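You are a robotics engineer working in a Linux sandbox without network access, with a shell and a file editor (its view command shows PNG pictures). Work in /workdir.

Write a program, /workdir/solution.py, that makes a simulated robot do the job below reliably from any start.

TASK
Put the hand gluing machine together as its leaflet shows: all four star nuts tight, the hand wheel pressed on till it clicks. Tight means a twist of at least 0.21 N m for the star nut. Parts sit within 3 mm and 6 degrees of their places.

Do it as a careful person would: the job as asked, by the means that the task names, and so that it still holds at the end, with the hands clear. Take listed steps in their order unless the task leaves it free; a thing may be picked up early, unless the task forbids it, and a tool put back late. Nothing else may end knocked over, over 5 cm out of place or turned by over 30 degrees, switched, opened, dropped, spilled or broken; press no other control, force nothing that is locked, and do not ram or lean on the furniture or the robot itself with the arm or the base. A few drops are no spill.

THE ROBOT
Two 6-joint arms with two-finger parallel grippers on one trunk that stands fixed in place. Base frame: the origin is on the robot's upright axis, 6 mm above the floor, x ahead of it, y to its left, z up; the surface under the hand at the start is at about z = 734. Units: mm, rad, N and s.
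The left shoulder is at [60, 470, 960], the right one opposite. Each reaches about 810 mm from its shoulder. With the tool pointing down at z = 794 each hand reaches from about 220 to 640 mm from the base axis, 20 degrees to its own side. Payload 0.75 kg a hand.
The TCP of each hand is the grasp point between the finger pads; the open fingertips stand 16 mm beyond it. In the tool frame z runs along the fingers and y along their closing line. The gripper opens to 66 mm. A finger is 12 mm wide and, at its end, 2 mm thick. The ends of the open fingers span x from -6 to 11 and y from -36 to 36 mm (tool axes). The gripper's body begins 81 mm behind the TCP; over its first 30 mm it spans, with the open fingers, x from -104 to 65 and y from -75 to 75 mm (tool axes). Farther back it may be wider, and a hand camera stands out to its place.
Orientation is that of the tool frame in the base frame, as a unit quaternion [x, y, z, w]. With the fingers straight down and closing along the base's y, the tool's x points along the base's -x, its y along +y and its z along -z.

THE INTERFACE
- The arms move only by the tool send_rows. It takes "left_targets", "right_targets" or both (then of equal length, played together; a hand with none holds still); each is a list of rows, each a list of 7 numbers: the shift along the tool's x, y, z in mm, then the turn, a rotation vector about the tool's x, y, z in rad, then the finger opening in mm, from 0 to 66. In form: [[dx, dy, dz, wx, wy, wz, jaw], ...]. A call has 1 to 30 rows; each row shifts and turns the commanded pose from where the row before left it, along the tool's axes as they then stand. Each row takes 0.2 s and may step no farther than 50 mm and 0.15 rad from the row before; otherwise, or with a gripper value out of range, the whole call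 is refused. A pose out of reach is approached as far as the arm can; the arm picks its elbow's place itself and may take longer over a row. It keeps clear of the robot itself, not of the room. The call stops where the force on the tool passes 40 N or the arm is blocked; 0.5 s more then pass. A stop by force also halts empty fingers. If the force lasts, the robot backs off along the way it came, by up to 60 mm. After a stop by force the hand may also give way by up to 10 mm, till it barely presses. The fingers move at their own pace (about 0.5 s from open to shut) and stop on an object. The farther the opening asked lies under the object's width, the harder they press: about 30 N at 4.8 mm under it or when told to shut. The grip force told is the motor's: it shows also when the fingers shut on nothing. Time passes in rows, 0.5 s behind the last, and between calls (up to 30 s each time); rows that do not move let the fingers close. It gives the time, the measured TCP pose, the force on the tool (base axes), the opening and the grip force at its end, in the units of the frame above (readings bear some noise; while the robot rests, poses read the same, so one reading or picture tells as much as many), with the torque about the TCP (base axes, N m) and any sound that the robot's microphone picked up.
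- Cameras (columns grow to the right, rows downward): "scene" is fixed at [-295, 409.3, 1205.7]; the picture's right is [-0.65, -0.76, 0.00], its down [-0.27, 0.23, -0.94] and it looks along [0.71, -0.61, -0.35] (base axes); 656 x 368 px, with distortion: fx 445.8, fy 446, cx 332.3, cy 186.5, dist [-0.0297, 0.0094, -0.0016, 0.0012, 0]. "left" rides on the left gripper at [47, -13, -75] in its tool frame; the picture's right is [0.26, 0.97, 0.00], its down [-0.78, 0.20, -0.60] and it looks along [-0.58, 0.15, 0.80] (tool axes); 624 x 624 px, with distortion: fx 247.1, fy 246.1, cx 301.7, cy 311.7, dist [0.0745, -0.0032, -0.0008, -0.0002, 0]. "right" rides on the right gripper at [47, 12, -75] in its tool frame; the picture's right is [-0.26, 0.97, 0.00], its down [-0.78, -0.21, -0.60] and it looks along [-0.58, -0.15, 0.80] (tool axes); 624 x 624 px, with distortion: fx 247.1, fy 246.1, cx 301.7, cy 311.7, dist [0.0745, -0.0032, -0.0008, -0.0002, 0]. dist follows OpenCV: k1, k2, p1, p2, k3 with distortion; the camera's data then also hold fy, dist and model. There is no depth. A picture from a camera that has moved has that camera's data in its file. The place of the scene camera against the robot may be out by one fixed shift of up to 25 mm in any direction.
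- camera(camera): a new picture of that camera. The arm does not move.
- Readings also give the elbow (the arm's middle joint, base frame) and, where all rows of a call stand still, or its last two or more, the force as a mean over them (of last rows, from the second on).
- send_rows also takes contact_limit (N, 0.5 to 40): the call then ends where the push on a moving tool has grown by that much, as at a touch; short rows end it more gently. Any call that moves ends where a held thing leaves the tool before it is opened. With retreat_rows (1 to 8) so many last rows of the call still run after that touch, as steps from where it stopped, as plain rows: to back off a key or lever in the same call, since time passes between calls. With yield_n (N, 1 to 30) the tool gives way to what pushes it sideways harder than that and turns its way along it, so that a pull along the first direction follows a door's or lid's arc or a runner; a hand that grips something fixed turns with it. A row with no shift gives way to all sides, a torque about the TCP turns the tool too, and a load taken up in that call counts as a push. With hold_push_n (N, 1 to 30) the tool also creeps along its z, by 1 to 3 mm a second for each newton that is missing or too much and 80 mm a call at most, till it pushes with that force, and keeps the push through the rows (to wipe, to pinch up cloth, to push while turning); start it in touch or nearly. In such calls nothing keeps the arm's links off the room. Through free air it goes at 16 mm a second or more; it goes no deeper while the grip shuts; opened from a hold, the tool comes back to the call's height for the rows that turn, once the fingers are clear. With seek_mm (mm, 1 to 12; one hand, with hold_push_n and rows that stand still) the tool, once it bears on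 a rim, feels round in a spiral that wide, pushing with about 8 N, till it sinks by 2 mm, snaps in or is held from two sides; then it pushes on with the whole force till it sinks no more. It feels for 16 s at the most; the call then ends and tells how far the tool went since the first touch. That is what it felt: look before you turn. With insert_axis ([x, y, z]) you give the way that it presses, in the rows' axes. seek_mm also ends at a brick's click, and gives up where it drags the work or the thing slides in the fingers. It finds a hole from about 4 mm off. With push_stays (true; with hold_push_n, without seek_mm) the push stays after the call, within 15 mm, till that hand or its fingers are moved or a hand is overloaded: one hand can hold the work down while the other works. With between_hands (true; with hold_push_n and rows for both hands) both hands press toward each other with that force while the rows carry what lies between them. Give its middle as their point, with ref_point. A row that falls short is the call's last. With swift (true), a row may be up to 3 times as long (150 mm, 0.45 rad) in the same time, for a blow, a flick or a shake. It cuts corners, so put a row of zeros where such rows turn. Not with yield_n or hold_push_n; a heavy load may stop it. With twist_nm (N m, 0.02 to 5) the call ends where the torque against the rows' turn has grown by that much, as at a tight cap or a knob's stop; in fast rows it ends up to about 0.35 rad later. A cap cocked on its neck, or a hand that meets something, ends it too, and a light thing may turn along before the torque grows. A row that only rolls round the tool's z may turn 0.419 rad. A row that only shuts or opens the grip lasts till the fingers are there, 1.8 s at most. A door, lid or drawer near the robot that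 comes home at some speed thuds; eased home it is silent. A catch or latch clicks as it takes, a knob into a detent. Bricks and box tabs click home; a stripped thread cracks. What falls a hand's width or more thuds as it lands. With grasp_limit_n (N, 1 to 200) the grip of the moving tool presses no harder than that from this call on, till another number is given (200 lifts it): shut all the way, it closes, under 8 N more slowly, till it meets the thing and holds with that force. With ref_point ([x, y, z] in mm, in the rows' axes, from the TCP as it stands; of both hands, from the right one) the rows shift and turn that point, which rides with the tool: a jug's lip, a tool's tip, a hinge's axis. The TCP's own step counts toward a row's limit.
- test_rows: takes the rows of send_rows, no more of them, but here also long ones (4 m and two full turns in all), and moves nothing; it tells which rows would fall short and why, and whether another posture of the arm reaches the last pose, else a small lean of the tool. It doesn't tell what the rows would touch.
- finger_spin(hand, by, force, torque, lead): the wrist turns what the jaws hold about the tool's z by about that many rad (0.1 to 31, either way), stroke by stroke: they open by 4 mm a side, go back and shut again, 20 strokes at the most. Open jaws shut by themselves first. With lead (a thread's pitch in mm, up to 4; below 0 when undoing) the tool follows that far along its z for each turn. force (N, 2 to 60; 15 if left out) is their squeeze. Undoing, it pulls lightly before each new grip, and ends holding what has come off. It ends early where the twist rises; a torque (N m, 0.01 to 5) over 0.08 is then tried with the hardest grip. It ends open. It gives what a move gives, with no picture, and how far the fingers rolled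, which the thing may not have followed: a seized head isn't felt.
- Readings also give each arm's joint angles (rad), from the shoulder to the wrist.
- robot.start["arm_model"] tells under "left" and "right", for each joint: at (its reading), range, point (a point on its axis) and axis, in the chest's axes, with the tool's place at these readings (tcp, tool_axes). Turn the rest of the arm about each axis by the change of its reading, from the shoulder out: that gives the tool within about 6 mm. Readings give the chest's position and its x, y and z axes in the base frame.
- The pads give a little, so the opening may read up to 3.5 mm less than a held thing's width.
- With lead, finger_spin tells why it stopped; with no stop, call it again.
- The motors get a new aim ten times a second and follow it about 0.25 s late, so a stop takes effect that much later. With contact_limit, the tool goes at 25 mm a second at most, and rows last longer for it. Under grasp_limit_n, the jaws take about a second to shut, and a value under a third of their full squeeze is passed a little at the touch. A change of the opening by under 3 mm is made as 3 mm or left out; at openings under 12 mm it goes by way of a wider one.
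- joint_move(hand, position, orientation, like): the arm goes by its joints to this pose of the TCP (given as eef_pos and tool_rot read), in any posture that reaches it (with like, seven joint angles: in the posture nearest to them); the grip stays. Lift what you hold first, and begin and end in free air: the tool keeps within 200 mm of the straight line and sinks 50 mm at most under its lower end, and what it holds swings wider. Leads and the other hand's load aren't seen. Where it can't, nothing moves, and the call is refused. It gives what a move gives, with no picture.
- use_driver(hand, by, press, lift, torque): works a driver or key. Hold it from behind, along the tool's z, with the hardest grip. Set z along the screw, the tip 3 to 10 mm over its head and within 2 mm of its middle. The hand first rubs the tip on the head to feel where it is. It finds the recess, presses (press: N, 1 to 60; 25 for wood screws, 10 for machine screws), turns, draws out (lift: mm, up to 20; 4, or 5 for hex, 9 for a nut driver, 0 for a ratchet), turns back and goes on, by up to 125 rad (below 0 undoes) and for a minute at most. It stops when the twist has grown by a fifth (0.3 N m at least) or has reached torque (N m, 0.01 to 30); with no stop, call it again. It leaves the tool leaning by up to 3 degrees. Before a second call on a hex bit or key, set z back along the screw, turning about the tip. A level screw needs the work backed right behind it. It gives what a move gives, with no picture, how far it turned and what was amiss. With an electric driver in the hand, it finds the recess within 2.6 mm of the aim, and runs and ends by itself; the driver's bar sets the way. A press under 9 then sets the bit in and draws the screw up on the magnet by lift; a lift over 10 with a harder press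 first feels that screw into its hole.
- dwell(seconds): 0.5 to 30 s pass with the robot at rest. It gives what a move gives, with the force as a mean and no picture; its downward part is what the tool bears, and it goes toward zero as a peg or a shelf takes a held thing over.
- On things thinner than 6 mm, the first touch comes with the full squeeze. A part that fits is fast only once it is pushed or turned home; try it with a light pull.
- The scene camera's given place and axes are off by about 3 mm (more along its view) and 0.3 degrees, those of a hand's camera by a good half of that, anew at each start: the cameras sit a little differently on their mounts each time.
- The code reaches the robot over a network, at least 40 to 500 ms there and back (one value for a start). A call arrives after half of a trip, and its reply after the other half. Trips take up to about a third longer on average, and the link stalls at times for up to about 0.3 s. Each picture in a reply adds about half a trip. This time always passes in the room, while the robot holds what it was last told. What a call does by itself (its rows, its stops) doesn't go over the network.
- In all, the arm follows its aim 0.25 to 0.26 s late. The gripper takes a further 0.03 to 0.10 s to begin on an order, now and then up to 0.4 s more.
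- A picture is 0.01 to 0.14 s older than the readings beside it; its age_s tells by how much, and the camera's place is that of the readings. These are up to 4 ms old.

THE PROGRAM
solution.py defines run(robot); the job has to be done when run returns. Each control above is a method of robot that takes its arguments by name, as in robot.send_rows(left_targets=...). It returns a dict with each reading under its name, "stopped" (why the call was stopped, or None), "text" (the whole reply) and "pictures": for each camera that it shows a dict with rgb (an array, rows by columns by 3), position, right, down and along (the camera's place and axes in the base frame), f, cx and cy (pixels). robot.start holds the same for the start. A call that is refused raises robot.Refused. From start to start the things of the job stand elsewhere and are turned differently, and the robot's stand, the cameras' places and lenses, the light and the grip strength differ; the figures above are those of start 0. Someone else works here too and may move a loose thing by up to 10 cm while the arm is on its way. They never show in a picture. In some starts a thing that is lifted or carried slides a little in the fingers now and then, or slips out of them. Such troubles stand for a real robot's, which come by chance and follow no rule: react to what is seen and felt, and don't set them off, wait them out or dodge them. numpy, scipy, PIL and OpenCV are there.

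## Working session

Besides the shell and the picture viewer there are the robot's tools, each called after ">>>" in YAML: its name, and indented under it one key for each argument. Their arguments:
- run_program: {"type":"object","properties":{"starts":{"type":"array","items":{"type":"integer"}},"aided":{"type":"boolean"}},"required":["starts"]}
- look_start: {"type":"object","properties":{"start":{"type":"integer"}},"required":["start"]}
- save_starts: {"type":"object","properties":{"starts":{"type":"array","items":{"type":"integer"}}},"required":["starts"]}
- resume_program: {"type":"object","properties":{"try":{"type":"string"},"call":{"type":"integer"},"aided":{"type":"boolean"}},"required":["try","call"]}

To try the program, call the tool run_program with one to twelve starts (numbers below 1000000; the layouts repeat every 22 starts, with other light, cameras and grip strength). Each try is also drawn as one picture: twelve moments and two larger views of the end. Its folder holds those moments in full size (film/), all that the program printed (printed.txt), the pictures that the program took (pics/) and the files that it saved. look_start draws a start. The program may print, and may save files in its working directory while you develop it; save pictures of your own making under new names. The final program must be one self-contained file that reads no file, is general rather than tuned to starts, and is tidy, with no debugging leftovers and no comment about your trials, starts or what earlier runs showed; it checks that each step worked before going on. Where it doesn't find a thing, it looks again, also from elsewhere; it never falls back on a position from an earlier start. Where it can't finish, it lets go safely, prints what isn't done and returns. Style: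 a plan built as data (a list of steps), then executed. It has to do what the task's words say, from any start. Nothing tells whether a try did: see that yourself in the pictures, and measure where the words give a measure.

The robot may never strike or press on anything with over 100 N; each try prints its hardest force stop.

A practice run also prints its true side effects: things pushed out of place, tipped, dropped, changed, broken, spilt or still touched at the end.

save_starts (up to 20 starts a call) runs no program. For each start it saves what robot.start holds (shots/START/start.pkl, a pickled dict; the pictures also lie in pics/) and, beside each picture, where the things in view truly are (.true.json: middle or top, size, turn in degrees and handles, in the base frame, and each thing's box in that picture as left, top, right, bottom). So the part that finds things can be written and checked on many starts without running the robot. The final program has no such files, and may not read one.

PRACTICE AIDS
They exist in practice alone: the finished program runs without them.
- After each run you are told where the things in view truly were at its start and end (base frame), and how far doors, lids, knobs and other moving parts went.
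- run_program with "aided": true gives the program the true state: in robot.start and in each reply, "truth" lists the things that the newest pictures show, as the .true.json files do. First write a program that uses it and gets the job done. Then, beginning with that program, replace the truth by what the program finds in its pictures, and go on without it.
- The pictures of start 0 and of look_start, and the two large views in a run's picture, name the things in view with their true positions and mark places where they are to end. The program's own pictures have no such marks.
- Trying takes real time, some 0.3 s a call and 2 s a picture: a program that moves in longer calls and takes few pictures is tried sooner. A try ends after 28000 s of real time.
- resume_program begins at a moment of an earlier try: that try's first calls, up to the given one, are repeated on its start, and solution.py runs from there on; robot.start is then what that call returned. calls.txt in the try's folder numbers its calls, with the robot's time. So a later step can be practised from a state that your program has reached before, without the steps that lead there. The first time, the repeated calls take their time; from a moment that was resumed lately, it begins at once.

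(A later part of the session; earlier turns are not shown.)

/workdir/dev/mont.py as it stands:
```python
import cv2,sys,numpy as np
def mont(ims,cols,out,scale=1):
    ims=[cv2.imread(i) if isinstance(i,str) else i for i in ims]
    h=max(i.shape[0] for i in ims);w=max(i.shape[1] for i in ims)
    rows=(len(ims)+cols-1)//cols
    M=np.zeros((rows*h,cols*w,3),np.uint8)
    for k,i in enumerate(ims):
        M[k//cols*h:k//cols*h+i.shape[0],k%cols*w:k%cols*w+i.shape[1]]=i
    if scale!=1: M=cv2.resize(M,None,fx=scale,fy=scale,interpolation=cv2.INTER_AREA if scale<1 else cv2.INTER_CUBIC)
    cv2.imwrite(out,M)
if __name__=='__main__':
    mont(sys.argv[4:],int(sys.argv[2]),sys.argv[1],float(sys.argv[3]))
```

>>> run_program:
  starts: [0]
  aided: true

```text
start 0: the program ran to its end; ended at 10 s after 15 calls; force stops 0; side effects: none; picture: runs/004_start0/film.png
truly, at the start (base frame, mm): small glue trough middle [253.0, -154.0, 752.0], turned -89.0 degrees; steel glue roller middle [471.0, -359.0, 761.0], turned 100.0 degrees; rubber top roller middle [470.0, -432.0, 761.0], turned 100.0 degrees; bearing block middle [394.0, -8.0, 755.0], turned -94.0 degrees; bearing block middle [572.0, -104.0, 755.0], turned -90.0 degrees; pressure pad middle [334.0, -38.0, 748.0], turned -22.0 degrees; rubber spring middle [456.0, 169.0, 742.0], turned 130.0 degrees; bridge bar middle [565.0, 107.0, 739.0], turned 112.0 degrees; bearing block middle [514.0, -41.0, 755.0], turned -104.0 degrees; bearing block middle [459.0, -65.0, 755.0], turned -93.0 degrees; pressure pad middle [389.0, -80.0, 748.0], turned -114.0 degrees; rubber spring middle [309.0, 57.0, 742.0], turned 25.0 degrees; bridge bar middle [336.0, 192.0, 739.0], turned 73.0 degrees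; feed plate middle [385.0, 108.0, 755.0], turned -5.0 degrees; stripper comb middle [399.0, -542.0, 755.0], turned -29.0 degrees; star nut middle [330.0, -99.0, 743.0], turned 52.0 degrees
truly, at the end (base frame, mm): small glue trough middle [253.0, -154.0, 752.0], turned -89.0 degrees; steel glue roller middle [471.0, -359.0, 761.0], turned 100.0 degrees; rubber top roller middle [470.0, -432.0, 761.0], turned 100.0 degrees; bearing block middle [394.0, -8.0, 755.0], turned -94.0 degrees; bearing block middle [572.0, -104.0, 755.0], turned -90.0 degrees; pressure pad middle [334.0, -38.0, 748.0], turned -22.0 degrees; rubber spring middle [456.0, 169.0, 742.0], turned 130.0 degrees; bridge bar middle [565.0, 107.0, 739.0], turned 112.0 degrees; bearing block middle [514.0, -41.0, 755.0], turned -104.0 degrees; bearing block middle [459.0, -65.0, 755.0], turned -93.0 degrees; pressure pad middle [389.0, -80.0, 748.0], turned -114.0 degrees; rubber spring middle [309.0, 57.0, 742.0], turned 25.0 degrees; bridge bar middle [336.0, 192.0, 739.0], turned 73.0 degrees; feed plate middle [385.0, 108.0, 755.0], turned -5.0 degrees; stripper comb middle [399.0, -542.0, 755.0], turned -29.0 degrees; star nut middle [330.0, -99.0, 743.0], turned 52.0 degrees
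_top_z': [734.0, 775.0]}, {'name': 'bearing block', 'centre': [572.0, -104.0, 755.0], 'size': [23.0, 36.0, 41.0], 'yaw': -90.0, 'tilt': 0, 'foot_top_z': [734.0, 775.0]}, {'name': 'pressure pad', 'centre': [334.0, -38.0, 748.0], 'size': [23.0, 36.0, 27.0], 'yaw': -22.0, 'tilt': 0, 'foot_top_z': [734.0, 761.0]}, {'name': 'rubber spring', 'centre': [456.0, 169.0, 742.0], 'size': [18.0, 17.0, 16.0], 'yaw': 130.0, 'tilt': 0, 'foot_top_z': [734.0, 750.0]}, {'name': 'bridge bar', 'centre': [565.0, 107.0, 739.0], 'size': [22.0, 86.0, 10.0], 'yaw': 112.0, 'tilt': 0, 'foot_top_z': [734.0, 744.0]}, {'name': 'bearing block', 'centre': [514.0, -41.0, 755.0], 'size': [23.0, 36.0, 41.0], 'yaw': -104.0, 'tilt': 0, 'foot_top_z': [734.0, 775.0]}, {'name': 'bearing block', 'centre': [459.0, -65.0, 755.0], 'size': [23.0, 36.0, 41.0], 'yaw': -93.0, 'tilt': 0, 'foot_top_z': [734.0, 775.0]}, {'name': 'pressure pad', 'centre': [389.0, -80.0, 748.0], 'size': [23.0, 36.0, 27.0], 'yaw': -114.0, 'tilt': 0, 'foot_top_z': [734.0, 761.0]}, {'name': 'rubber spring', 'centre': [309.0, 57.0, 742.0], 'size': [18.0, 17.0, 16.0], 'yaw': 25.0, 'tilt': 0, 'foot_top_z': [734.0, 750.0]}, {'name': 'bridge bar', 'centre': [336.0, 192.0, 739.0], 'size': [22.0, 86.0, 10.0], 'yaw': 73.0, 'tilt': 0, 'foot_top_z': [734.0, 744.0]}, {'name': 'feed plate', 'centre': [385.0, 108.0, 755.0], 'size': [128.0, 57.0, 18.0], 'yaw': -5.0, 'tilt': 0, 'foot_top_z': [746.0, 764.0]}, {'name': 'stripper comb', 'centre': [399.0, -542.0, 755.0], 'size': [128.0, 57.0, 18.0], 'yaw': -29.0, 'tilt': 0, 'foot_top_z': [746.0, 764.0]}, {'name': 'star nut', 'centre': [330.0, -99.0, 743.0], 'size': [30.0, 29.0, 18.0], 'yaw': 52.0, 'tilt': 0, 'foot_top_z': [734.0, 752.0]}]
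go right [590. -90. 960.] 5 real 0.64 3.3 None [589.7, -90.8, 959.0] [-0.19  0.45  0.17] [-9.7, -7.5, -2.4] []
pic 0.51 None
go right [560. -90. 930.] 3 real 0.49 4.5 None [568.9, -89.6, 939.6] [ 0.08 -5.15 -0.24] [-4.2, -3.0, 0.2] []
pic 0.51 None
go right [ 590. -190.  960.] 4 real 0.63 6.2 None [595.2, -186.0, 953.3] [ 0.55 -2.99 -0.62] [7.5, 5.9, 0.2] []
pic 0.61 None
go right [ 560. -190.  930.] 3 real 0.51 7.5 None [566.6, -188.3, 939.7] [-0.24 -5.28 -0.08] [-9.0, -5.8, -2.9] []
pic 0.51 None
go right [ 590. -290.  960.] 4 real 0.57 8.9 None [594.2, -288.0, 956.2] [-0.08 -3.24  0.14] [7.7, 3.6, 0.7] []
pic 0.49 None
go right [ 560. -290.  930.] 3 real 0.48 10.2 None [566.6, -288.6, 939.8] [-0.6  -5.04 -0.15] [-7.0, -2.6, -1.1] []
pic 0.5 None
pic 0.35 None
```

```bash
cd /workdir/runs/004_start0; ls -R . | head -80; cut -c1-400 printed.txt | head -70; cat calls.txt | cut -c1-300
```

```text
.:
calls.txt
film
film.png
log.pkl
pics
printed.txt
solution.py

./film:
00_0s.png
01_0s.png
02_6s.png
03_6s.png
04_6s.png
05_6s.png
06_10s.png
07_10s.png
08_10s.png
09_10s.png
10_10s.png
11_10s.png

./pics:
000_left.json
000_left.png
000_right.json
000_right.png
000_scene.json
000_scene.png
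002_right.json
002_right.png
004_right.json
004_right.png
006_right.json
006_right.png
009_right.json
009_right.png
011_right.json
011_right.png
013_right.json
013_right.png
015_right.json
015_right.png
016_scene.json
016_scene.png
/workdir/runs/004_start0 3.13.15 (main, Aug  5 2026, 12:25:43) [GCC 15.3.0] 2
['Refused', 'start']
dict_keys(['stopped', 'text', 't', 'left_eef_pos', 'left_tool_rot', 'left_force', 'left_wrist_torque', 'left_grip_width', 'left_grasp_force', 'left_joint angles', 'left_elbow', 'right_eef_pos', 'right_tool_rot', 'right_force', 'right_wrist_torque', 'right_grip_width', 'right_grasp_force', 'right_joint angles', 'right_elbow', 'chest position', 'chest axes', 'truth', 'pictures', 'arm_model'])
[{'name': 'small glue trough', 'centre': [253.0, -154.0, 752.0], 'size': [140.0, 60.0, 36.0], 'yaw': -89.0, 'tilt': 0, 'foot_top_z': [734.0, 770.0]}, {'name': 'steel glue roller', 'centre': [471.0, -359.0, 761.0], 'size': [40.0, 40.0, 222.0], 'yaw': 100.0, 'tilt': 90, 'foot_top_z': [739.0, 784.0]}, {'name': 'rubber top roller', 'centre': [470.0, -432.0, 761.0], 'size': [40.0, 40.0, 196.0], 'yaw': 
go right [ 480. -180. 1000.] 5 real 0.66 1.6 None [475.2, -181.0, 1001.5] [ 0.19  0.77 -0.27] [-6.5, -3.9, -1.0] []
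t: 1.6
left_eef_pos: [278.8, 80.9, 1069.9]
left_tool_rot: [0.0, 1.0, 0.005, -0.004]
left_force: [-1.7, 1.8, -2.4]
left_wrist_torque: [-0.11, -0.09, 0.0]
left_grip_width: 65.9
left_grasp_force: 0.1
left_joint angles: [1.058, 0.325, 0.0, 1.096, 0.002, 1.733, 1.058]
left_elbow: [134.9, 337.2, 1225.1]
right_eef_pos: [475.2, -181.0, 1001.5]
right_tool_rot: [-0.002, 0.986, -0.002, 0.167]
right_force: [-6.5, -3.9, -1.0]
right_wrist_torque: [-0.08, 0.16, -0.02]
right_grip_width: 65.9
right_grasp_force: 0.2
right_joint angles: [0.691, 0.339, 0.0, 1.342, -0.229, 1.21, 0.74]
right_elbow: [180.1, -371.0, 1223.1]
right joints allow a turn about the tool's z of: [2.269, -3.665]
chest position: [-0.0, 0.0, 960.0]
chest axes: [[1.0, 0.0, 0.0], [0.0, 1.0, 0.0], [0.0, 0.0, 1.0]]
dict_keys(['stopped', 'text', 't', 'left_eef_pos', 'left_tool_rot', 'left_force', 'left_wrist_torque', 'left_grip_width', 'left_grasp_force', 'left_joint angles', 'left_elbow', 'right_eef_pos', 'right_tool_rot', 'right_force', 'right_wrist_torque', 'right_grip_width', 'right_grasp_force', 'right_joint angles', 'right_elbow', "right joints allow a turn about the tool's z of", 'chest position', 'che
pic 0.66 None
taken
dict_keys(['stopped', 'text', 'taken', 'truth', 'pictures'])
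[{'name': 'small glue trough', 'centre': [253.0, -154.0, 752.0], 'size': [140.0, 60.0, 36.0], 'yaw': -89.0, 'tilt': 0, 'foot_top_z': [734.0, 770.0]}, {'name': 'steel glue roller', 'centre': [471.0, -359.0, 761.0], 'size': [40.0, 40.0, 222.0], 'yaw': 100.0, 'tilt': 90, 'foot_top_z': [739.0, 784.0]}, {'name': 'rubber top roller', 'centre': [470.0, -432.0, 761.0], 'size': [40.0, 40.0, 196.0], 'yaw': 
go right [590. -90. 960.] 5 real 0.64 3.3 None [589.7, -90.8, 959.0] [-0.19  0.45  0.17] [-9.7, -7.5, -2.4] []
pic 0.51 None
go right [560. -90. 930.] 3 real 0.49 4.5 None [568.9, -89.6, 939.6] [ 0.08 -5.15 -0.24] [-4.2, -3.0, 0.2] []
pic 0.51 None
go right [ 590. -190.  960.] 4 real 0.63 6.2 None [595.2, -186.0, 953.3] [ 0.55 -2.99 -0.62] [7.5, 5.9, 0.2] []
pic 0.61 None
go right [ 560. -190.  930.] 3 real 0.51 7.5 None [566.6, -188.3, 939.7] [-0.24 -5.28 -0.08] [-9.0, -5.8, -2.9] []
pic 0.51 None
go right [ 590. -290.  960.] 4 real 0.57 8.9 None [594.2, -288.0, 956.2] [-0.08 -3.24  0.14] [7.7, 3.6, 0.7] []
pic 0.49 None
go right [ 560. -290.  930.] 3 real 0.48 10.2 None [566.6, -288.6, 939.8] [-0.6  -5.04 -0.15] [-7.0, -2.6, -1.1] []
pic 0.5 None
pic 0.35 None
1 1.6 s send_rows
2 1.6 s camera
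3 3.3 s send_rows
4 3.3 s camera
5 4.5 s send_rows
6 4.6 s camera
7 6.2 s send_rows
8 6.2 s camera
9 7.5 s send_rows
10 7.5 s camera
11 8.9 s send_rows
12 9.0 s camera
13 10.2 s send_rows
14 10.2 s camera
15 10.3 s camera
```

View /workdir/runs/004_start0/film.png

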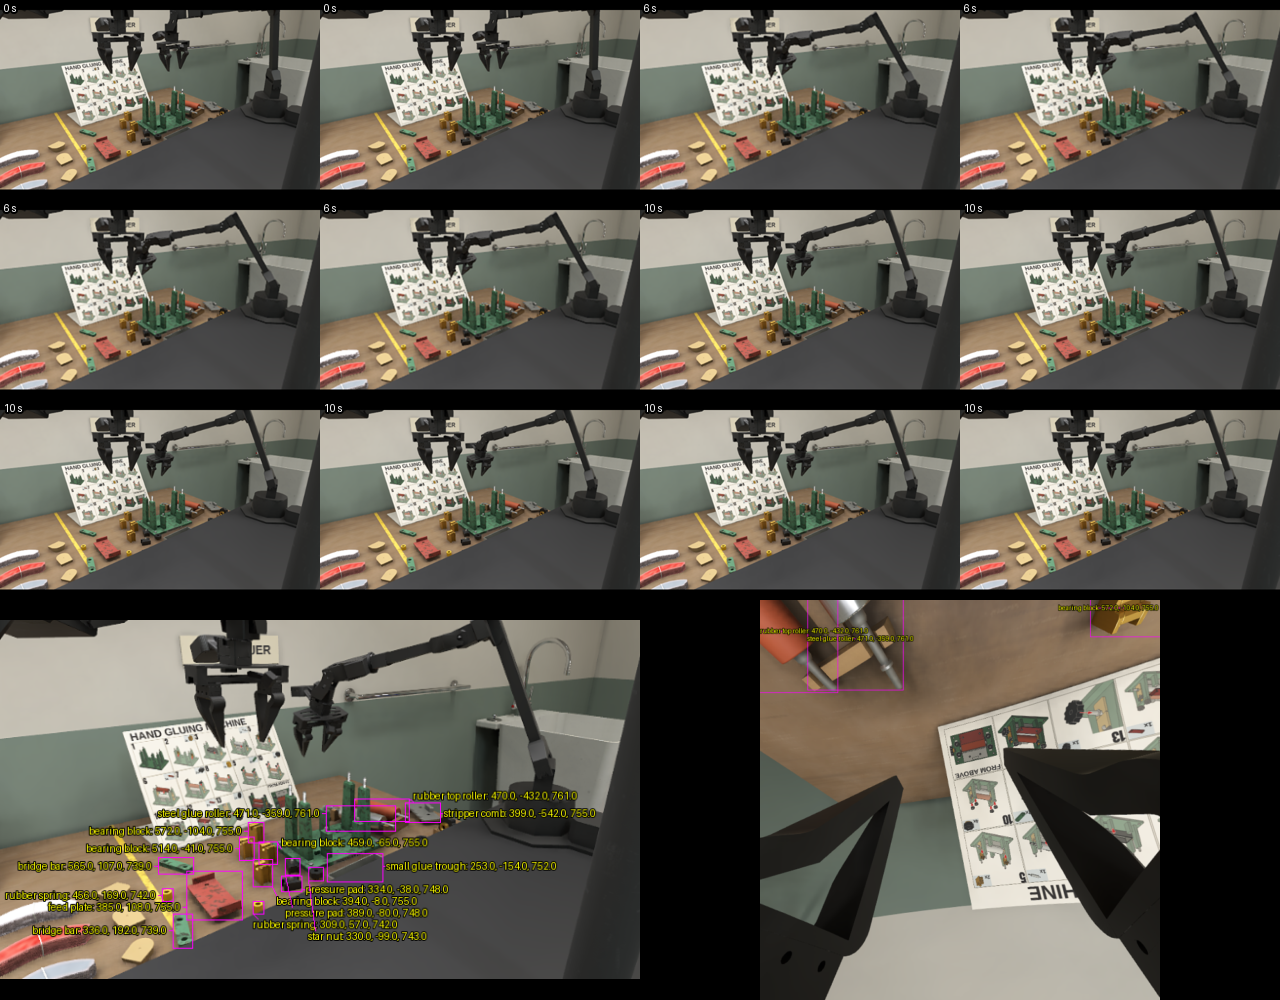

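```bash
cd /workdir/runs/004_start0; python3 - <<'E'
import cv2,sys
sys.path.insert(0,'/workdir/dev')
from mont import mont
mont([cv2.imread(f'pics/{i:03d}_right.png')[::-1,::-1] for i in (2,4,6,9,11,13)],3,'/tmp/m.png')
E
```

```text
(no output)
```

View /tmp/m.png

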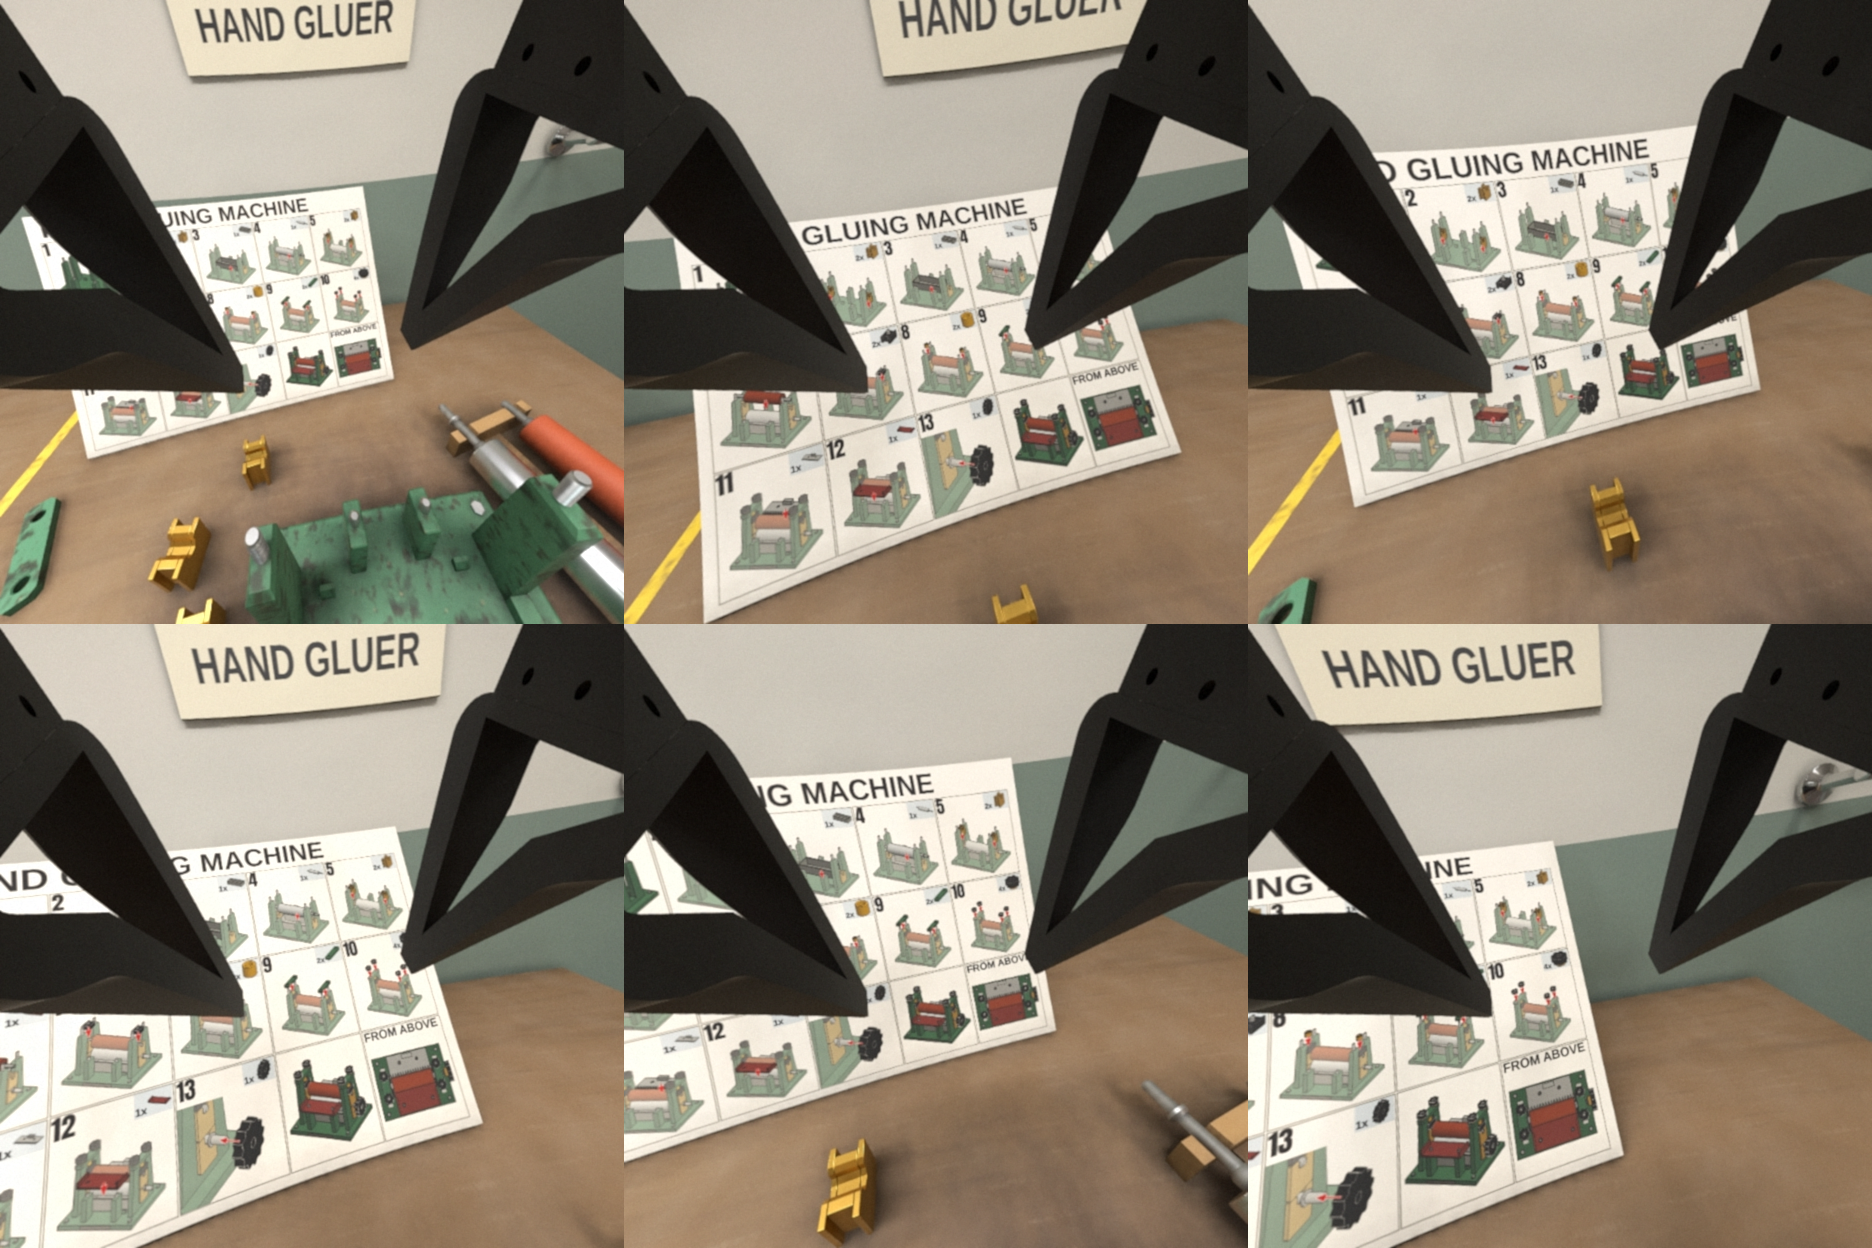

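```bash
cd /workdir; cat > dev/lib0.py <<'E'
import os, time, pickle, sys
import numpy as np
from scipy.spatial.transform import Rotation as Ro
np.set_printoptions(suppress=True, precision=2, linewidth=200)
def rot(w): return Ro.from_rotvec(w).as_matrix()
def log(R): return Ro.from_matrix(R).as_rotvec()
def down(yaw=0., pitch=0., roll=0.):
    return Ro.from_euler('ZYX', [yaw,-pitch,roll], degrees=True).as_matrix() @ np.diag([-1., 1, -1])
def T(R,p):
    M=np.eye(4);M[:3,:3]=R;M[:3,3]=p;return M
J=[0,1,3,4,5,6]
class Kin:
    def __init__(s,start,h):
        m=start['arm_model'][h]; c=np.array(start['chest position'])
        s.q0=np.array(m['at'])[J]; s.rng=np.array(m['range'])[J]
        s.pt=np.array(m['point'])[J]+c; s.ax=np.array(m['axis'])[J]; s.ax/=np.linalg.norm(s.ax,axis=1)[:,None]
        s.T0=T(Ro.from_matrix(np.array(m['tool_axes']).T).as_matrix(),np.array(m['tcp'])+c)
    def fk(s,q,full=False):
        M=np.eye(4);P=[];A=[]
        for i in range(6):
            P.append(M[:3,:3]@s.pt[i]+M[:3,3]);A.append(M[:3,:3]@s.ax[i])
            R=rot(s.ax[i]*(q[i]-s.q0[i])); M=M@T(R,s.pt[i]-R@s.pt[i])
        M=M@s.T0
        return (M,np.array(P),np.array(A)) if full else M
    def ik(s,G,q):
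        q=np.array(q,float)
        for it in range(60):
            M,P,A=s.fk(q,True)
            e=np.r_[G[:3,3]-M[:3,3],200*log(G[:3,:3]@M[:3,:3].T)]
            if np.linalg.norm(e)<.01: break
            Jm=np.c_[np.cross(A,M[:3,3]-P),200*A].T
            d=np.linalg.solve(Jm.T@Jm+20*np.eye(6),Jm.T@e); d*=min(1,.3/abs(d).max())
            q=np.clip(q+d,s.rng[:,0],s.rng[:,1])
        return q,np.linalg.norm(e)
class Dev:
    def __init__(s,robot):
        s.r=robot; st=robot.start; s.last=st
        s.cmd={h:s.meas(h) for h in('left','right')}; s.jaw={h:66 for h in s.cmd}
        s.kin={h:Kin(st,h) for h in s.cmd}; s.log=[]; s.pics=[]
        for c,p in st['pictures'].items(): s.pics.append(dict(p,cam=c,read={k:v for k,v in st.items() if k not in('pictures','truth','text')},tag='start'))
    def meas(s,h): return T(Ro.from_quat(s.last[h+'_tool_rot']).as_matrix(),s.last[h+'_eef_pos'])
    def q(s,h): return np.array(s.last[h+'_joint angles'])[J]
    def path(s,h,Gs,jaw=None,**kw):
        if jaw is not None: s.jaw[h]=jaw
        rows=[];C=s.cmd[h]
        for G in Gs:
            D=np.linalg.inv(C)@G; rows.append([*map(float,D[:3,3]),*map(float,log(D[:3,:3])),s.jaw[h]]);C=G
        for i in range(0,len(rows),30):
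            r=s.r.send_rows(**{h+'_targets':rows[i:i+30]},**kw); s.last=r
            if r['stopped']: print('STOP',r['stopped']);break
        s.cmd[h]=C
        s.log.append(dict({k:v for k,v in r.items() if k not in('pictures','truth')},cmd=C.copy(),h=h))
        return r
    def go(s,h,G,jaw=None,step=30,extra=0,**kw):
        C=s.cmd[h]; w=log(C[:3,:3].T@G[:3,:3]); d=G[:3,3]-C[:3,3]
        n=int(max(np.linalg.norm(d)/step,np.linalg.norm(w)/.12))+1
        return s.path(h,[T(C[:3,:3]@rot(w*i/n),C[:3,3]+d*i/n) for i in range(1,n+1)]+[G]*extra,jaw,**kw)
    def show(s,h,tag=''):
        M=s.meas(h);C=s.cmd[h];q=s.q(h);qc,e=s.kin[h].ik(C,q)
        print(tag,s.last['t'],'cmd',C[:3,3].round(1),'err',(M[:3,3]-C[:3,3]).round(1),np.degrees(log(M[:3,:3]@C[:3,:3].T)).round(1),'dq',((q-qc)*1000).round(0),'F',s.last[h+'_force'],s.last[h+'_wrist_torque'],s.last['stopped'] or '')
    def pic(s,c,tag=''):
        p=s.r.camera(camera=c)['pictures'][c]
        s.pics.append(dict(p,cam=c,read={k:v for k,v in s.last.items() if k not in('pictures','truth','text')},tag=tag,cmd=s.cmd.get(c)))
        return p
    def save(s): pickle.dump(dict(log=s.log,pics=s.pics,start={k:v for k,v in s.r.start.items() if k!='pictures'}),open('log.pkl','wb'))
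E
cat > solution.py <<'E'
import sys; sys.path.insert(0,'/workdir/dev')
from lib0 import *
def run(robot):
    d=Dev(robot);h='right'
    for i in range(2): d.go(h,d.cmd[h]); d.show(h,'zero')
    G=T(down(0,0),[480,-200,960])
    d.go(h,G);d.show(h,'go');d.pic(h)
    for i in range(3): d.go(h,G,extra=i*2); d.show(h,'zero')
    d.pic(h)
    for ax in range(3):
        for k in [1,2,3,4,6,8,7,6,5,4,2,0,-2,-4,-2,0]:
            H=G.copy();H[ax,3]+=k
            d.go(h,H);d.show(h,f'ax{ax} {k}');d.pic(h,f'ax{ax} {k}')
    for p in (15,0,-15,0):
        d.go(h,T(down(0,p),G[:3,3]));d.show(h,f'pitch {p}');d.pic(h)
        d.go(h,d.cmd[h],extra=3);d.show(h,'zero');d.pic(h)
    d.save()
E
```

```text
(no output)
```

>>> run_program:
  starts: [0]

```text
start 0: the program ran to its end; ended at 60 s after 120 calls; force stops 0; side effects: none; picture: runs/005_start0/film.png
truly, at the start (base frame, mm): small glue trough middle [253.0, -154.0, 752.0], turned -89.0 degrees; steel glue roller middle [471.0, -359.0, 761.0], turned 100.0 degrees; rubber top roller middle [470.0, -432.0, 761.0], turned 100.0 degrees; bearing block middle [394.0, -8.0, 755.0], turned -94.0 degrees; bearing block middle [572.0, -104.0, 755.0], turned -90.0 degrees; pressure pad middle [334.0, -38.0, 748.0], turned -22.0 degrees; rubber spring middle [456.0, 169.0, 742.0], turned 130.0 degrees; bridge bar middle [565.0, 107.0, 739.0], turned 112.0 degrees; bearing block middle [514.0, -41.0, 755.0], turned -104.0 degrees; bearing block middle [459.0, -65.0, 755.0], turned -93.0 degrees; pressure pad middle [389.0, -80.0, 748.0], turned -114.0 degrees; rubber spring middle [309.0, 57.0, 742.0], turned 25.0 degrees; bridge bar middle [336.0, 192.0, 739.0], turned 73.0 degrees; feed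 plate middle [385.0, 108.0, 755.0], turned -5.0 degrees; stripper comb middle [399.0, -542.0, 755.0], turned -29.0 degrees; star nut middle [330.0, -99.0, 743.0], turned 52.0 degrees
truly, at the end (base frame, mm): small glue trough middle [253.0, -154.0, 752.0], turned -89.0 degrees; steel glue roller middle [471.0, -359.0, 761.0], turned 100.0 degrees; rubber top roller middle [470.0, -432.0, 761.0], turned 100.0 degrees; bearing block middle [394.0, -8.0, 755.0], turned -94.0 degrees; bearing block middle [572.0, -104.0, 755.0], turned -90.0 degrees; pressure pad middle [334.0, -38.0, 748.0], turned -22.0 degrees; rubber spring middle [456.0, 169.0, 742.0], turned 130.0 degrees; bridge bar middle [565.0, 107.0, 739.0], turned 112.0 degrees; bearing block middle [514.0, -41.0, 755.0], turned -104.0 degrees; bearing block middle [459.0, -65.0, 755.0], turned -93.0 degrees; pressure pad middle [389.0, -80.0, 748.0], turned -114.0 degrees; rubber spring middle [309.0, 57.0, 742.0], turned 25.0 degrees; bridge bar middle [336.0, 192.0, 739.0], turned 73.0 degrees; feed plate middle [385.0, 108.0, 755.0], turned -5.0 degrees; stripper comb middle [399.0, -542.0, 755.0], turned -29.0 degrees; star nut middle [330.0, -99.0, 743.0], turned 52.0 degrees
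.2, -0.5, -1.3] [0.02, 0.0, -0.01] 
ax2 6 41.8 cmd [ 480. -200.  966.] err [-0.4 -0.8 -9.5] [-0.8  1.3  0.3] dq [-0. 22. -3. -0.  9. -5.] F [2.0, 0.8, -0.7] [-0.05, 0.15, 0.01] 
ax2 5 42.6 cmd [ 480. -200.  965.] err [ 0.  -0.5 -8.5] [-0.7  1.1  0.3] dq [-0. 22. -6. -0. 10. -5.] F [3.5, 2.2, -0.2] [-0.1, 0.21, 0.04] 
ax2 4 43.5 cmd [ 480. -200.  964.] err [ 0.4 -0.1 -7.6] [-0.7  1.1  0.3] dq [-0. 22. -9. -0. 11. -5.] F [3.1, 1.2, -0.1] [-0.08, 0.19, 0.0] 
ax2 2 44.4 cmd [ 480. -200.  962.] err [ 1.1  0.2 -6.4] [-0.5  0.8  0.3] dq [ -0.  21. -13.  -0.   9.  -5.] F [6.2, 4.0, 1.4] [-0.07, 0.12, 0.0] 
ax2 0 45.3 cmd [ 480. -200.  960.] err [ 1.1  0.4 -6.7] [-0.5  0.8  0.3] dq [-0. 20. -9. -0.  6. -5.] F [6.8, 3.7, 2.3] [-0.06, 0.16, -0.01] 
ax2 -2 46.1 cmd [ 480. -200.  958.] err [ 0.6  0.4 -5.8] [-0.5  0.8  0.3] dq [ -0.  19. -11.  -0.   8.  -5.] F [6.3, 3.1, 2.5] [-0.09, 0.15, 0.04] 
ax2 -4 47.0 cmd [ 480. -200.  956.] err [ 0.6  0.3 -5.8] [-0.5  0.7  0.3] dq [-0. 18. -9. -0.  7. -5.] F [6.7, 4.5, 2.3] [-0.06, 0.14, -0.01] 
ax2 -2 47.9 cmd [ 480. -200.  958.] err [ 0.3  0.8 -7.9] [-0.5  0.7  0.3] dq [ 1. 19. -4. -0.  1. -3.] F [1.6, -0.2, -1.0] [0.1, -0.08, 0.0] 
ax2 0 48.8 cmd [ 480. -200.  960.] err [-0.2  0.5 -9.7] [-0.6  0.9  0.3] dq [ 1. 20.  2. -0. -1. -3.] F [0.4, 0.0, -1.4] [0.1, -0.13, 0.0] 
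pitch 15 50.0 cmd [ 480. -200.  960.] err [  0.8   0.8 -11.8] [-0.6  1.8 -0.1] dq [ -4.  33. -15.  13.  14.  -8.] F [6.8, 4.5, 1.2] [-0.07, 0.1, -0.02] 
zero 51.5 cmd [ 480. -200.  960.] err [  0.8   0.7 -11.5] [-0.5  1.3 -0.1] dq [-2. 26. -6.  6.  2. -3.] F [3.3, 2.7, -0.3] [0.05, -0.01, 0.02] 
pitch 0 52.8 cmd [ 480. -200.  960.] err [-1.6  0.3  1.3] [-0.1 -0.3  0.2] dq [ 3. -8.  9. -3. -5.  1.] F [-7.7, -5.5, -2.7] [0.04, -0.1, -0.04] 
zero 54.3 cmd [ 480. -200.  960.] err [-1.8  0.6  1.5] [ 0.  -0.1  0.2] dq [ 3. -6.  4. -2. -1. -1.] F [-8.4, -4.2, -2.9] [0.12, -0.16, -0.02] 
pitch -15 55.5 cmd [ 480. -200.  960.] err [-0.4  0.   1. ] [ 0.1 -0.2  0.1] dq [ 0. -5.  6.  0. -5. -2.] F [-9.3, -6.4, -2.5] [0.05, -0.13, -0.02] 
zero 57.0 cmd [ 480. -200.  960.] err [-0.3  0.2  1.2] [0.2 0.1 0.1] dq [ 0. -2. -1.  0.  1. -2.] F [-11.1, -5.6, -2.1] [0.03, -0.16, -0.01] 
pitch 0 58.3 cmd [ 480. -200.  960.] err [  1.3   1.4 -12.9] [-0.6  1.8  0. ] dq [ -2.  39. -24.   9.  16.  -3.] F [9.1, 5.8, 0.9] [-0.09, 0.17, 0.02] 
zero 59.8 cmd [ 480. -200.  960.] err [  1.4   1.2 -13.2] [-0.6  1.7  0. ] dq [ -2.  38. -20.   7.  13.  -3.] F [8.9, 5.2, 2.1] [-0.09, 0.15, 0.01]
```

```bash
cd /workdir; cat $(ls -d runs/*|tail -1)/printed.txt | cut -c1-190
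```

```text
zero 0.8 cmd [ 360.4 -211.6 1021.6] err [-0.1  0.2  0. ] [ 0.1  0.1 -0. ] dq [-1.  1. -0.  2.  0. -1.] F [-2.1, -1.0, -1.1] [0.05, -0.11, 0.01] 
zero 1.6 cmd [ 360.4 -211.6 1021.6] err [-0.1  0.2  0. ] [ 0.1  0.1 -0. ] dq [-1.  1. -0.  2.  0. -1.] F [-2.1, -1.4, -0.1] [0.04, -0.11, 0.04] 
go 3.1 cmd [ 480. -200.  960.] err [-2.2  0.4  1.4] [-0.   0.   0.2] dq [ 3. -8.  9. -0. -1.  1.] F [-7.1, -4.7, -2.2] [0.1, -0.1, 0.0] 
zero 4.0 cmd [ 480. -200.  960.] err [-1.1  0.9  1.3] [ 0.1 -0.1  0.2] dq [ 3. -4.  2. -0.  1. -1.] F [-7.0, -3.9, -1.9] [0.08, -0.15, 0.0] 
zero 5.2 cmd [ 480. -200.  960.] err [-1.1  0.9  1.3] [ 0.1 -0.1  0.2] dq [ 3. -4.  2. -0.  1. -1.] F [-7.6, -4.7, -2.9] [0.14, -0.14, -0.03] 
zero 6.7 cmd [ 480. -200.  960.] err [-1.1  0.9  1.3] [ 0.1 -0.1  0.2] dq [ 3. -4.  2. -0.  1. -1.] F [-8.2, -4.3, -2.5] [0.07, -0.15, 0.0] 
ax0 1 7.6 cmd [ 481. -200.  960.] err [-1.3  1.   1.2] [ 0.1 -0.1  0.2] dq [ 2. -4.  5. -0. -1. -0.] F [-7.0, -4.3, -2.9] [0.09, -0.12, 0.0] 
ax0 2 8.5 cmd [ 482. -200.  960.] err [-1.9  0.1  1.2] [0.  0.  0.2] dq [ 2. -8.  9. -0. -2. -1.] F [-7.8, -4.8, -2.2] [0.11, -0.15, -0.03] 
ax0 3 9.4 cmd [ 483. -200.  960.] err [-1.9  0.2  1.9] [ 0.1 -0.1  0.2] dq [ 3. -9.  9. -0. -3. -2.] F [-8.2, -5.4, -2.0] [0.11, -0.16, 0.0] 
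ax0 4 10.2 cmd [ 484. -200.  960.] err [-2.2  0.4  1.3] [ 0.1 -0.1  0.2] dq [  2. -10.  10.  -0.  -3.  -1.] F [-8.0, -4.4, -3.3] [0.12, -0.15, 0.01] 
ax0 6 11.1 cmd [ 486. -200.  960.] err [-2.1  0.5  1.1] [ 0.1 -0.1  0.2] dq [ 2. -7.  9. -0. -3. -0.] F [-8.1, -4.1, -2.9] [0.1, -0.15, -0.01] 
ax0 8 12.0 cmd [ 488. -200.  960.] err [-2.3  1.2  1.7] [ 0.1 -0.1  0.2] dq [ 4. -7.  8. -0. -0.  0.] F [-7.2, -6.0, -2.8] [0.06, -0.18, -0.01] 
ax0 7 12.8 cmd [ 487. -200.  960.] err [-1.2  1.   1.8] [ 0.  -0.1  0.2] dq [ 3. -4.  2. -0.  2. -1.] F [-5.3, -3.3, -1.4] [0.05, -0.02, -0.02] 
ax0 6 13.7 cmd [ 486. -200.  960.] err [-0.3  1.   1.8] [ 0.  -0.1  0.2] dq [ 2. -0. -4. -0.  4. -2.] F [-0.1, 0.7, 0.7] [-0.06, 0.07, -0.03] 
ax0 5 14.6 cmd [ 485. -200.  960.] err [0.7 1.  1.8] [ 0.  -0.1  0.2] dq [  1.   3. -10.  -0.   7.  -3.] F [0.2, 1.0, 0.9] [-0.02, 0.11, -0.01] 
ax0 4 15.6 cmd [ 484. -200.  960.] err [1.1 0.7 0.7] [0.  0.1 0.2] dq [  0.   6. -13.  -0.   7.  -4.] F [3.4, 2.7, 2.2] [-0.08, 0.16, 0.0] 
ax0 2 16.4 cmd [ 482. -200.  960.] err [ 1.5  0.8 -2.6] [-0.2  0.3  0.3] dq [ -0.  13. -12.  -0.   7.  -4.] F [5.2, 3.3, 1.6] [-0.09, 0.15, -0.03] 
ax0 0 17.3 cmd [ 480. -200.  960.] err [ 0.9 -0.1 -7.6] [-0.5  0.8  0.3] dq [-0. 20. -7. -0.  4. -6.] F [6.8, 4.3, 1.7] [-0.07, 0.15, 0.01] 
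ax0 -2 18.2 cmd [ 478. -200.  960.] err [  1.2  -0.1 -10.1] [-0.7  1.   0.3] dq [ -1.  27. -10.  -0.   6.  -6.] F [8.4, 4.1, 1.6] [-0.11, 0.15, 0.01] 
ax0 -4 19.0 cmd [ 476. -200.  960.] err [  1.8   0.7 -11.4] [-0.8  1.1  0.2] dq [ -2.  33. -16.  -0.  10.  -6.] F [7.6, 4.6, 0.8] [-0.1, 0.14, 0.02] 
ax0 -2 19.9 cmd [ 478. -200.  960.] err [ -0.5   0.3 -12.1] [-0.8  1.3  0.2] dq [ 1. 27. -3. -0.  4. -4.] F [3.5, 2.0, -0.2] [0.01, 0.04, -0.01] 
ax0 0 20.8 cmd [ 480. -200.  960.] err [ -2.5   0.3 -12.1] [-0.8  1.3  0.2] dq [ 3. 20.  9. -0. -1. -1.] F [0.0, 0.2, -1.1] [-0.02, 0.07, 0.0] 
ax1 1 21.6 cmd [ 480. -199.  960.] err [ -2.3  -0.5 -11.7] [-0.8  1.3  0.2] dq [ 1. 18. 10. -0. -2. -3.] F [-3.2, -1.7, -4.0] [0.05, -0.03, -0.02] 
ax1 2 22.5 cmd [ 480. -198.  960.] err [-0.8 -0.3 -9.6] [-0.6  0.9  0.3] dq [-1. 16.  7. -0. -2. -5.] F [-4.0, -2.9, -3.3] [0.09, -0.11, 0.01] 
ax1 3 23.4 cmd [ 480. -197.  960.] err [-0.5 -1.2 -8.7] [-0.5  0.9  0.2] dq [-2. 13.  6. -0. -2. -6.] F [-4.5, -2.9, -2.9] [0.1, -0.1, 0.03] 
ax1 4 24.2 cmd [ 480. -196.  960.] err [-0.9 -1.1 -8.1] [-0.5  0.8  0.2] dq [ 0. 11.  9. -0. -4. -5.] F [-4.7, -3.4, -3.0] [0.1, -0.15, 0.02] 
ax1 6 25.1 cmd [ 480. -194.  960.] err [-1.2 -1.6 -6.4] [-0.3  0.6  0.2] dq [-2.  7. 11. -0. -5. -4.] F [-5.2, -3.7, -2.7] [0.11, -0.13, 0.02] 
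ax1 8 26.0 cmd [ 480. -192.  960.] err [-0.4 -1.2 -3.4] [-0.2  0.3  0.2] dq [-2.  2.  8. -0. -3. -6.] F [-6.3, -4.2, -1.8] [0.11, -0.15, 0.02] 
ax1 7 26.9 cmd [ 480. -193.  960.] err [-0.4 -0.2 -3.3] [-0.2  0.3  0.2] dq [ 0.  5.  4. -0. -1. -4.] F [-6.1, -4.4, -2.7] [0.09, -0.14, 0.04] 
ax1 6 27.8 cmd [ 480. -194.  960.] err [-0.4  0.8 -3.3] [-0.2  0.3  0.2] dq [ 2.  7.  1. -0.  0. -2.] F [-2.6, -2.6, -1.3] [0.06, -0.05, 0.01] 
ax1 5 28.6 cmd [ 480. -195.  960.] err [-0.3  1.7 -3.3] [-0.2  0.3  0.2] dq [ 3.  9. -3. -0.  2. -1.] F [-0.5, 0.1, -0.4] [0.03, -0.01, 0.0] 
ax1 4 29.5 cmd [ 480. -196.  960.] err [ 0.   2.  -3.2] [-0.2  0.3  0.2] dq [ 3. 11. -7. -0.  3.  1.] F [3.8, 3.3, 1.7] [-0.02, 0.08, 0.0] 
ax1 2 30.4 cmd [ 480. -198.  960.] err [ 0.4  2.5 -4.1] [-0.3  0.3  0.2] dq [  3.  16. -12.  -0.   6.   0.] F [5.4, 3.0, 2.3] [-0.06, 0.13, 0.0] 
ax1 0 31.3 cmd [ 480. -200.  960.] err [ 0.6  2.2 -5.3] [-0.3  0.7  0.2] dq [  3.  20. -14.  -0.   8.   1.] F [5.8, 4.0, 2.3] [-0.07, 0.14, 0.01] 
ax1 -2 32.1 cmd [ 480. -202.  960.] err [-0.2  2.7 -8.3] [-0.6  0.9  0.2] dq [  4.  24. -13.  -0.   7.  -0.] F [6.6, 4.4, 1.8] [-0.03, 0.12, -0.03] 
ax1 -4 33.0 cmd [ 480. -204.  960.] err [ -0.2   2.6 -10.3] [-0.7  1.1  0.2] dq [  5.  28. -13.  -0.   7.   0.] F [8.1, 5.1, 1.3] [-0.06, 0.16, -0.02] 
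ax1 -2 33.9 cmd [ 480. -202.  960.] err [  0.4  -0.2 -10.6] [-0.7  1.1  0.2] dq [-1. 24. -5. -0.  4. -5.] F [4.5, 2.0, -0.1] [-0.04, 0.03, 0.0] 
ax1 0 34.8 cmd [ 480. -200.  960.] err [ -0.4  -1.1 -10.8] [-0.7  1.1  0.3] dq [-2. 20.  3. -0.  1. -6.] F [-3.4, -1.3, -2.3] [0.09, -0.06, 0.02] 
ax2 1 35.6 cmd [ 480. -200.  961.] err [ -0.4  -1.  -11.8] [-0.7  1.1  0.3] dq [-0. 20.  5. -0. -2. -6.] F [-2.3, -1.6, -2.5] [0.13, -0.1, 0.04] 
ax2 2 36.5 cmd [ 480. -200.  962.] err [ -0.8  -1.3 -12.8] [-0.8  1.1  0.3] dq [-0. 21.  8. -0. -4. -6.] F [-3.4, -1.5, -3.3] [0.11, -0.13, 0.04] 
ax2 3 37.4 cmd [ 480. -200.  963.] err [ -0.4  -0.8 -12.2] [-0.7  1.1  0.3] dq [-0. 21.  6. -0. -3. -5.] F [-1.6, -1.0, -1.9] [0.11, -0.15, 0.02] 
ax2 4 38.3 cmd [ 480. -200.  964.] err [ -0.6  -0.9 -12.4] [-0.8  1.3  0.3] dq [-0. 22.  6. -0. -3. -5.] F [-3.8, -2.3, -3.0] [0.1, -0.16, -0.01] 
ax2 6 39.1 cmd [ 480. -200.  966.] err [ -0.6  -0.8 -12.3] [-0.8  1.3  0.3] dq [-0. 22.  5. -0. -0. -5.] F [-3.5, -2.8, -2.9] [0.11, -0.1, 0.0] 
ax2 8 40.0 cmd [ 480. -200.  968.] err [ -0.4  -0.8 -11.7] [-0.8  1.3  0.3] dq [-0. 23.  2. -0.  2. -5.] F [-3.4, -2.6, -3.8] [0.12, -0.13, -0.03] 
ax2 7 40.9 cmd [ 480. -200.  967.] err [ -0.4  -0.8 -10.5] [-0.8  1.3  0.3] dq [-0. 23. -0. -0.  6. -5.] F [-1.2, -0.5, -1.3] [0.02, 0.0, -0.01] 
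ax2 6 41.8 cmd [ 480. -200.  966.] err [-0.4 -0.8 -9.5] [-0.8  1.3  0.3] dq [-0. 22. -3. -0.  9. -5.] F [2.0, 0.8, -0.7] [-0.05, 0.15, 0.01] 
ax2 5 42.6 cmd [ 480. -200.  965.] err [ 0.  -0.5 -8.5] [-0.7  1.1  0.3] dq [-0. 22. -6. -0. 10. -5.] F [3.5, 2.2, -0.2] [-0.1, 0.21, 0.04] 
ax2 4 43.5 cmd [ 480. -200.  964.] err [ 0.4 -0.1 -7.6] [-0.7  1.1  0.3] dq [-0. 22. -9. -0. 11. -5.] F [3.1, 1.2, -0.1] [-0.08, 0.19, 0.0] 
ax2 2 44.4 cmd [ 480. -200.  962.] err [ 1.1  0.2 -6.4] [-0.5  0.8  0.3] dq [ -0.  21. -13.  -0.   9.  -5.] F [6.2, 4.0, 1.4] [-0.07, 0.12, 0.0] 
ax2 0 45.3 cmd [ 480. -200.  960.] err [ 1.1  0.4 -6.7] [-0.5  0.8  0.3] dq [-0. 20. -9. -0.  6. -5.] F [6.8, 3.7, 2.3] [-0.06, 0.16, -0.01] 
ax2 -2 46.1 cmd [ 480. -200.  958.] err [ 0.6  0.4 -5.8] [-0.5  0.8  0.3] dq [ -0.  19. -11.  -0.   8.  -5.] F [6.3, 3.1, 2.5] [-0.09, 0.15, 0.04] 
ax2 -4 47.0 cmd [ 480. -200.  956.] err [ 0.6  0.3 -5.8] [-0.5  0.7  0.3] dq [-0. 18. -9. -0.  7. -5.] F [6.7, 4.5, 2.3] [-0.06, 0.14, -0.01] 
ax2 -2 47.9 cmd [ 480. -200.  958.] err [ 0.3  0.8 -7.9] [-0.5  0.7  0.3] dq [ 1. 19. -4. -0.  1. -3.] F [1.6, -0.2, -1.0] [0.1, -0.08, 0.0] 
ax2 0 48.8 cmd [ 480. -200.  960.] err [-0.2  0.5 -9.7] [-0.6  0.9  0.3] dq [ 1. 20.  2. -0. -1. -3.] F [0.4, 0.0, -1.4] [0.1, -0.13, 0.0] 
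pitch 15 50.0 cmd [ 480. -200.  960.] err [  0.8   0.8 -11.8] [-0.6  1.8 -0.1] dq [ -4.  33. -15.  13.  14.  -8.] F [6.8, 4.5, 1.2] [-0.07, 0.1, -0.02] 
zero 51.5 cmd [ 480. -200.  960.] err [  0.8   0.7 -11.5] [-0.5  1.3 -0.1] dq [-2. 26. -6.  6.  2. -3.] F [3.3, 2.7, -0.3] [0.05, -0.01, 0.02] 
pitch 0 52.8 cmd [ 480. -200.  960.] err [-1.6  0.3  1.3] [-0.1 -0.3  0.2] dq [ 3. -8.  9. -3. -5.  1.] F [-7.7, -5.5, -2.7] [0.04, -0.1, -0.04] 
zero 54.3 cmd [ 480. -200.  960.] err [-1.8  0.6  1.5] [ 0.  -0.1  0.2] dq [ 3. -6.  4. -2. -1. -1.] F [-8.4, -4.2, -2.9] [0.12, -0.16, -0.02] 
pitch -15 55.5 cmd [ 480. -200.  960.] err [-0.4  0.   1. ] [ 0.1 -0.2  0.1] dq [ 0. -5.  6.  0. -5. -2.] F [-9.3, -6.4, -2.5] [0.05, -0.13, -0.02] 
zero 57.0 cmd [ 480. -200.  960.] err [-0.3  0.2  1.2] [0.2 0.1 0.1] dq [ 0. -2. -1.  0.  1. -2.] F [-11.1, -5.6, -2.1] [0.03, -0.16, -0.01] 
pitch 0 58.3 cmd [ 480. -200.  960.] err [  1.3   1.4 -12.9] [-0.6  1.8  0. ] dq [ -2.  39. -24.   9.  16.  -3.] F [9.1, 5.8, 0.9] [-0.09, 0.17, 0.02] 
zero 59.8 cmd [ 480. -200.  960.] err [  1.4   1.2 -13.2] [-0.6  1.7  0. ] dq [ -2.  38. -20.   7.  13.  -3.] F [8.9, 5.2, 2.1] [-0.09, 0.15, 0.01] 
```

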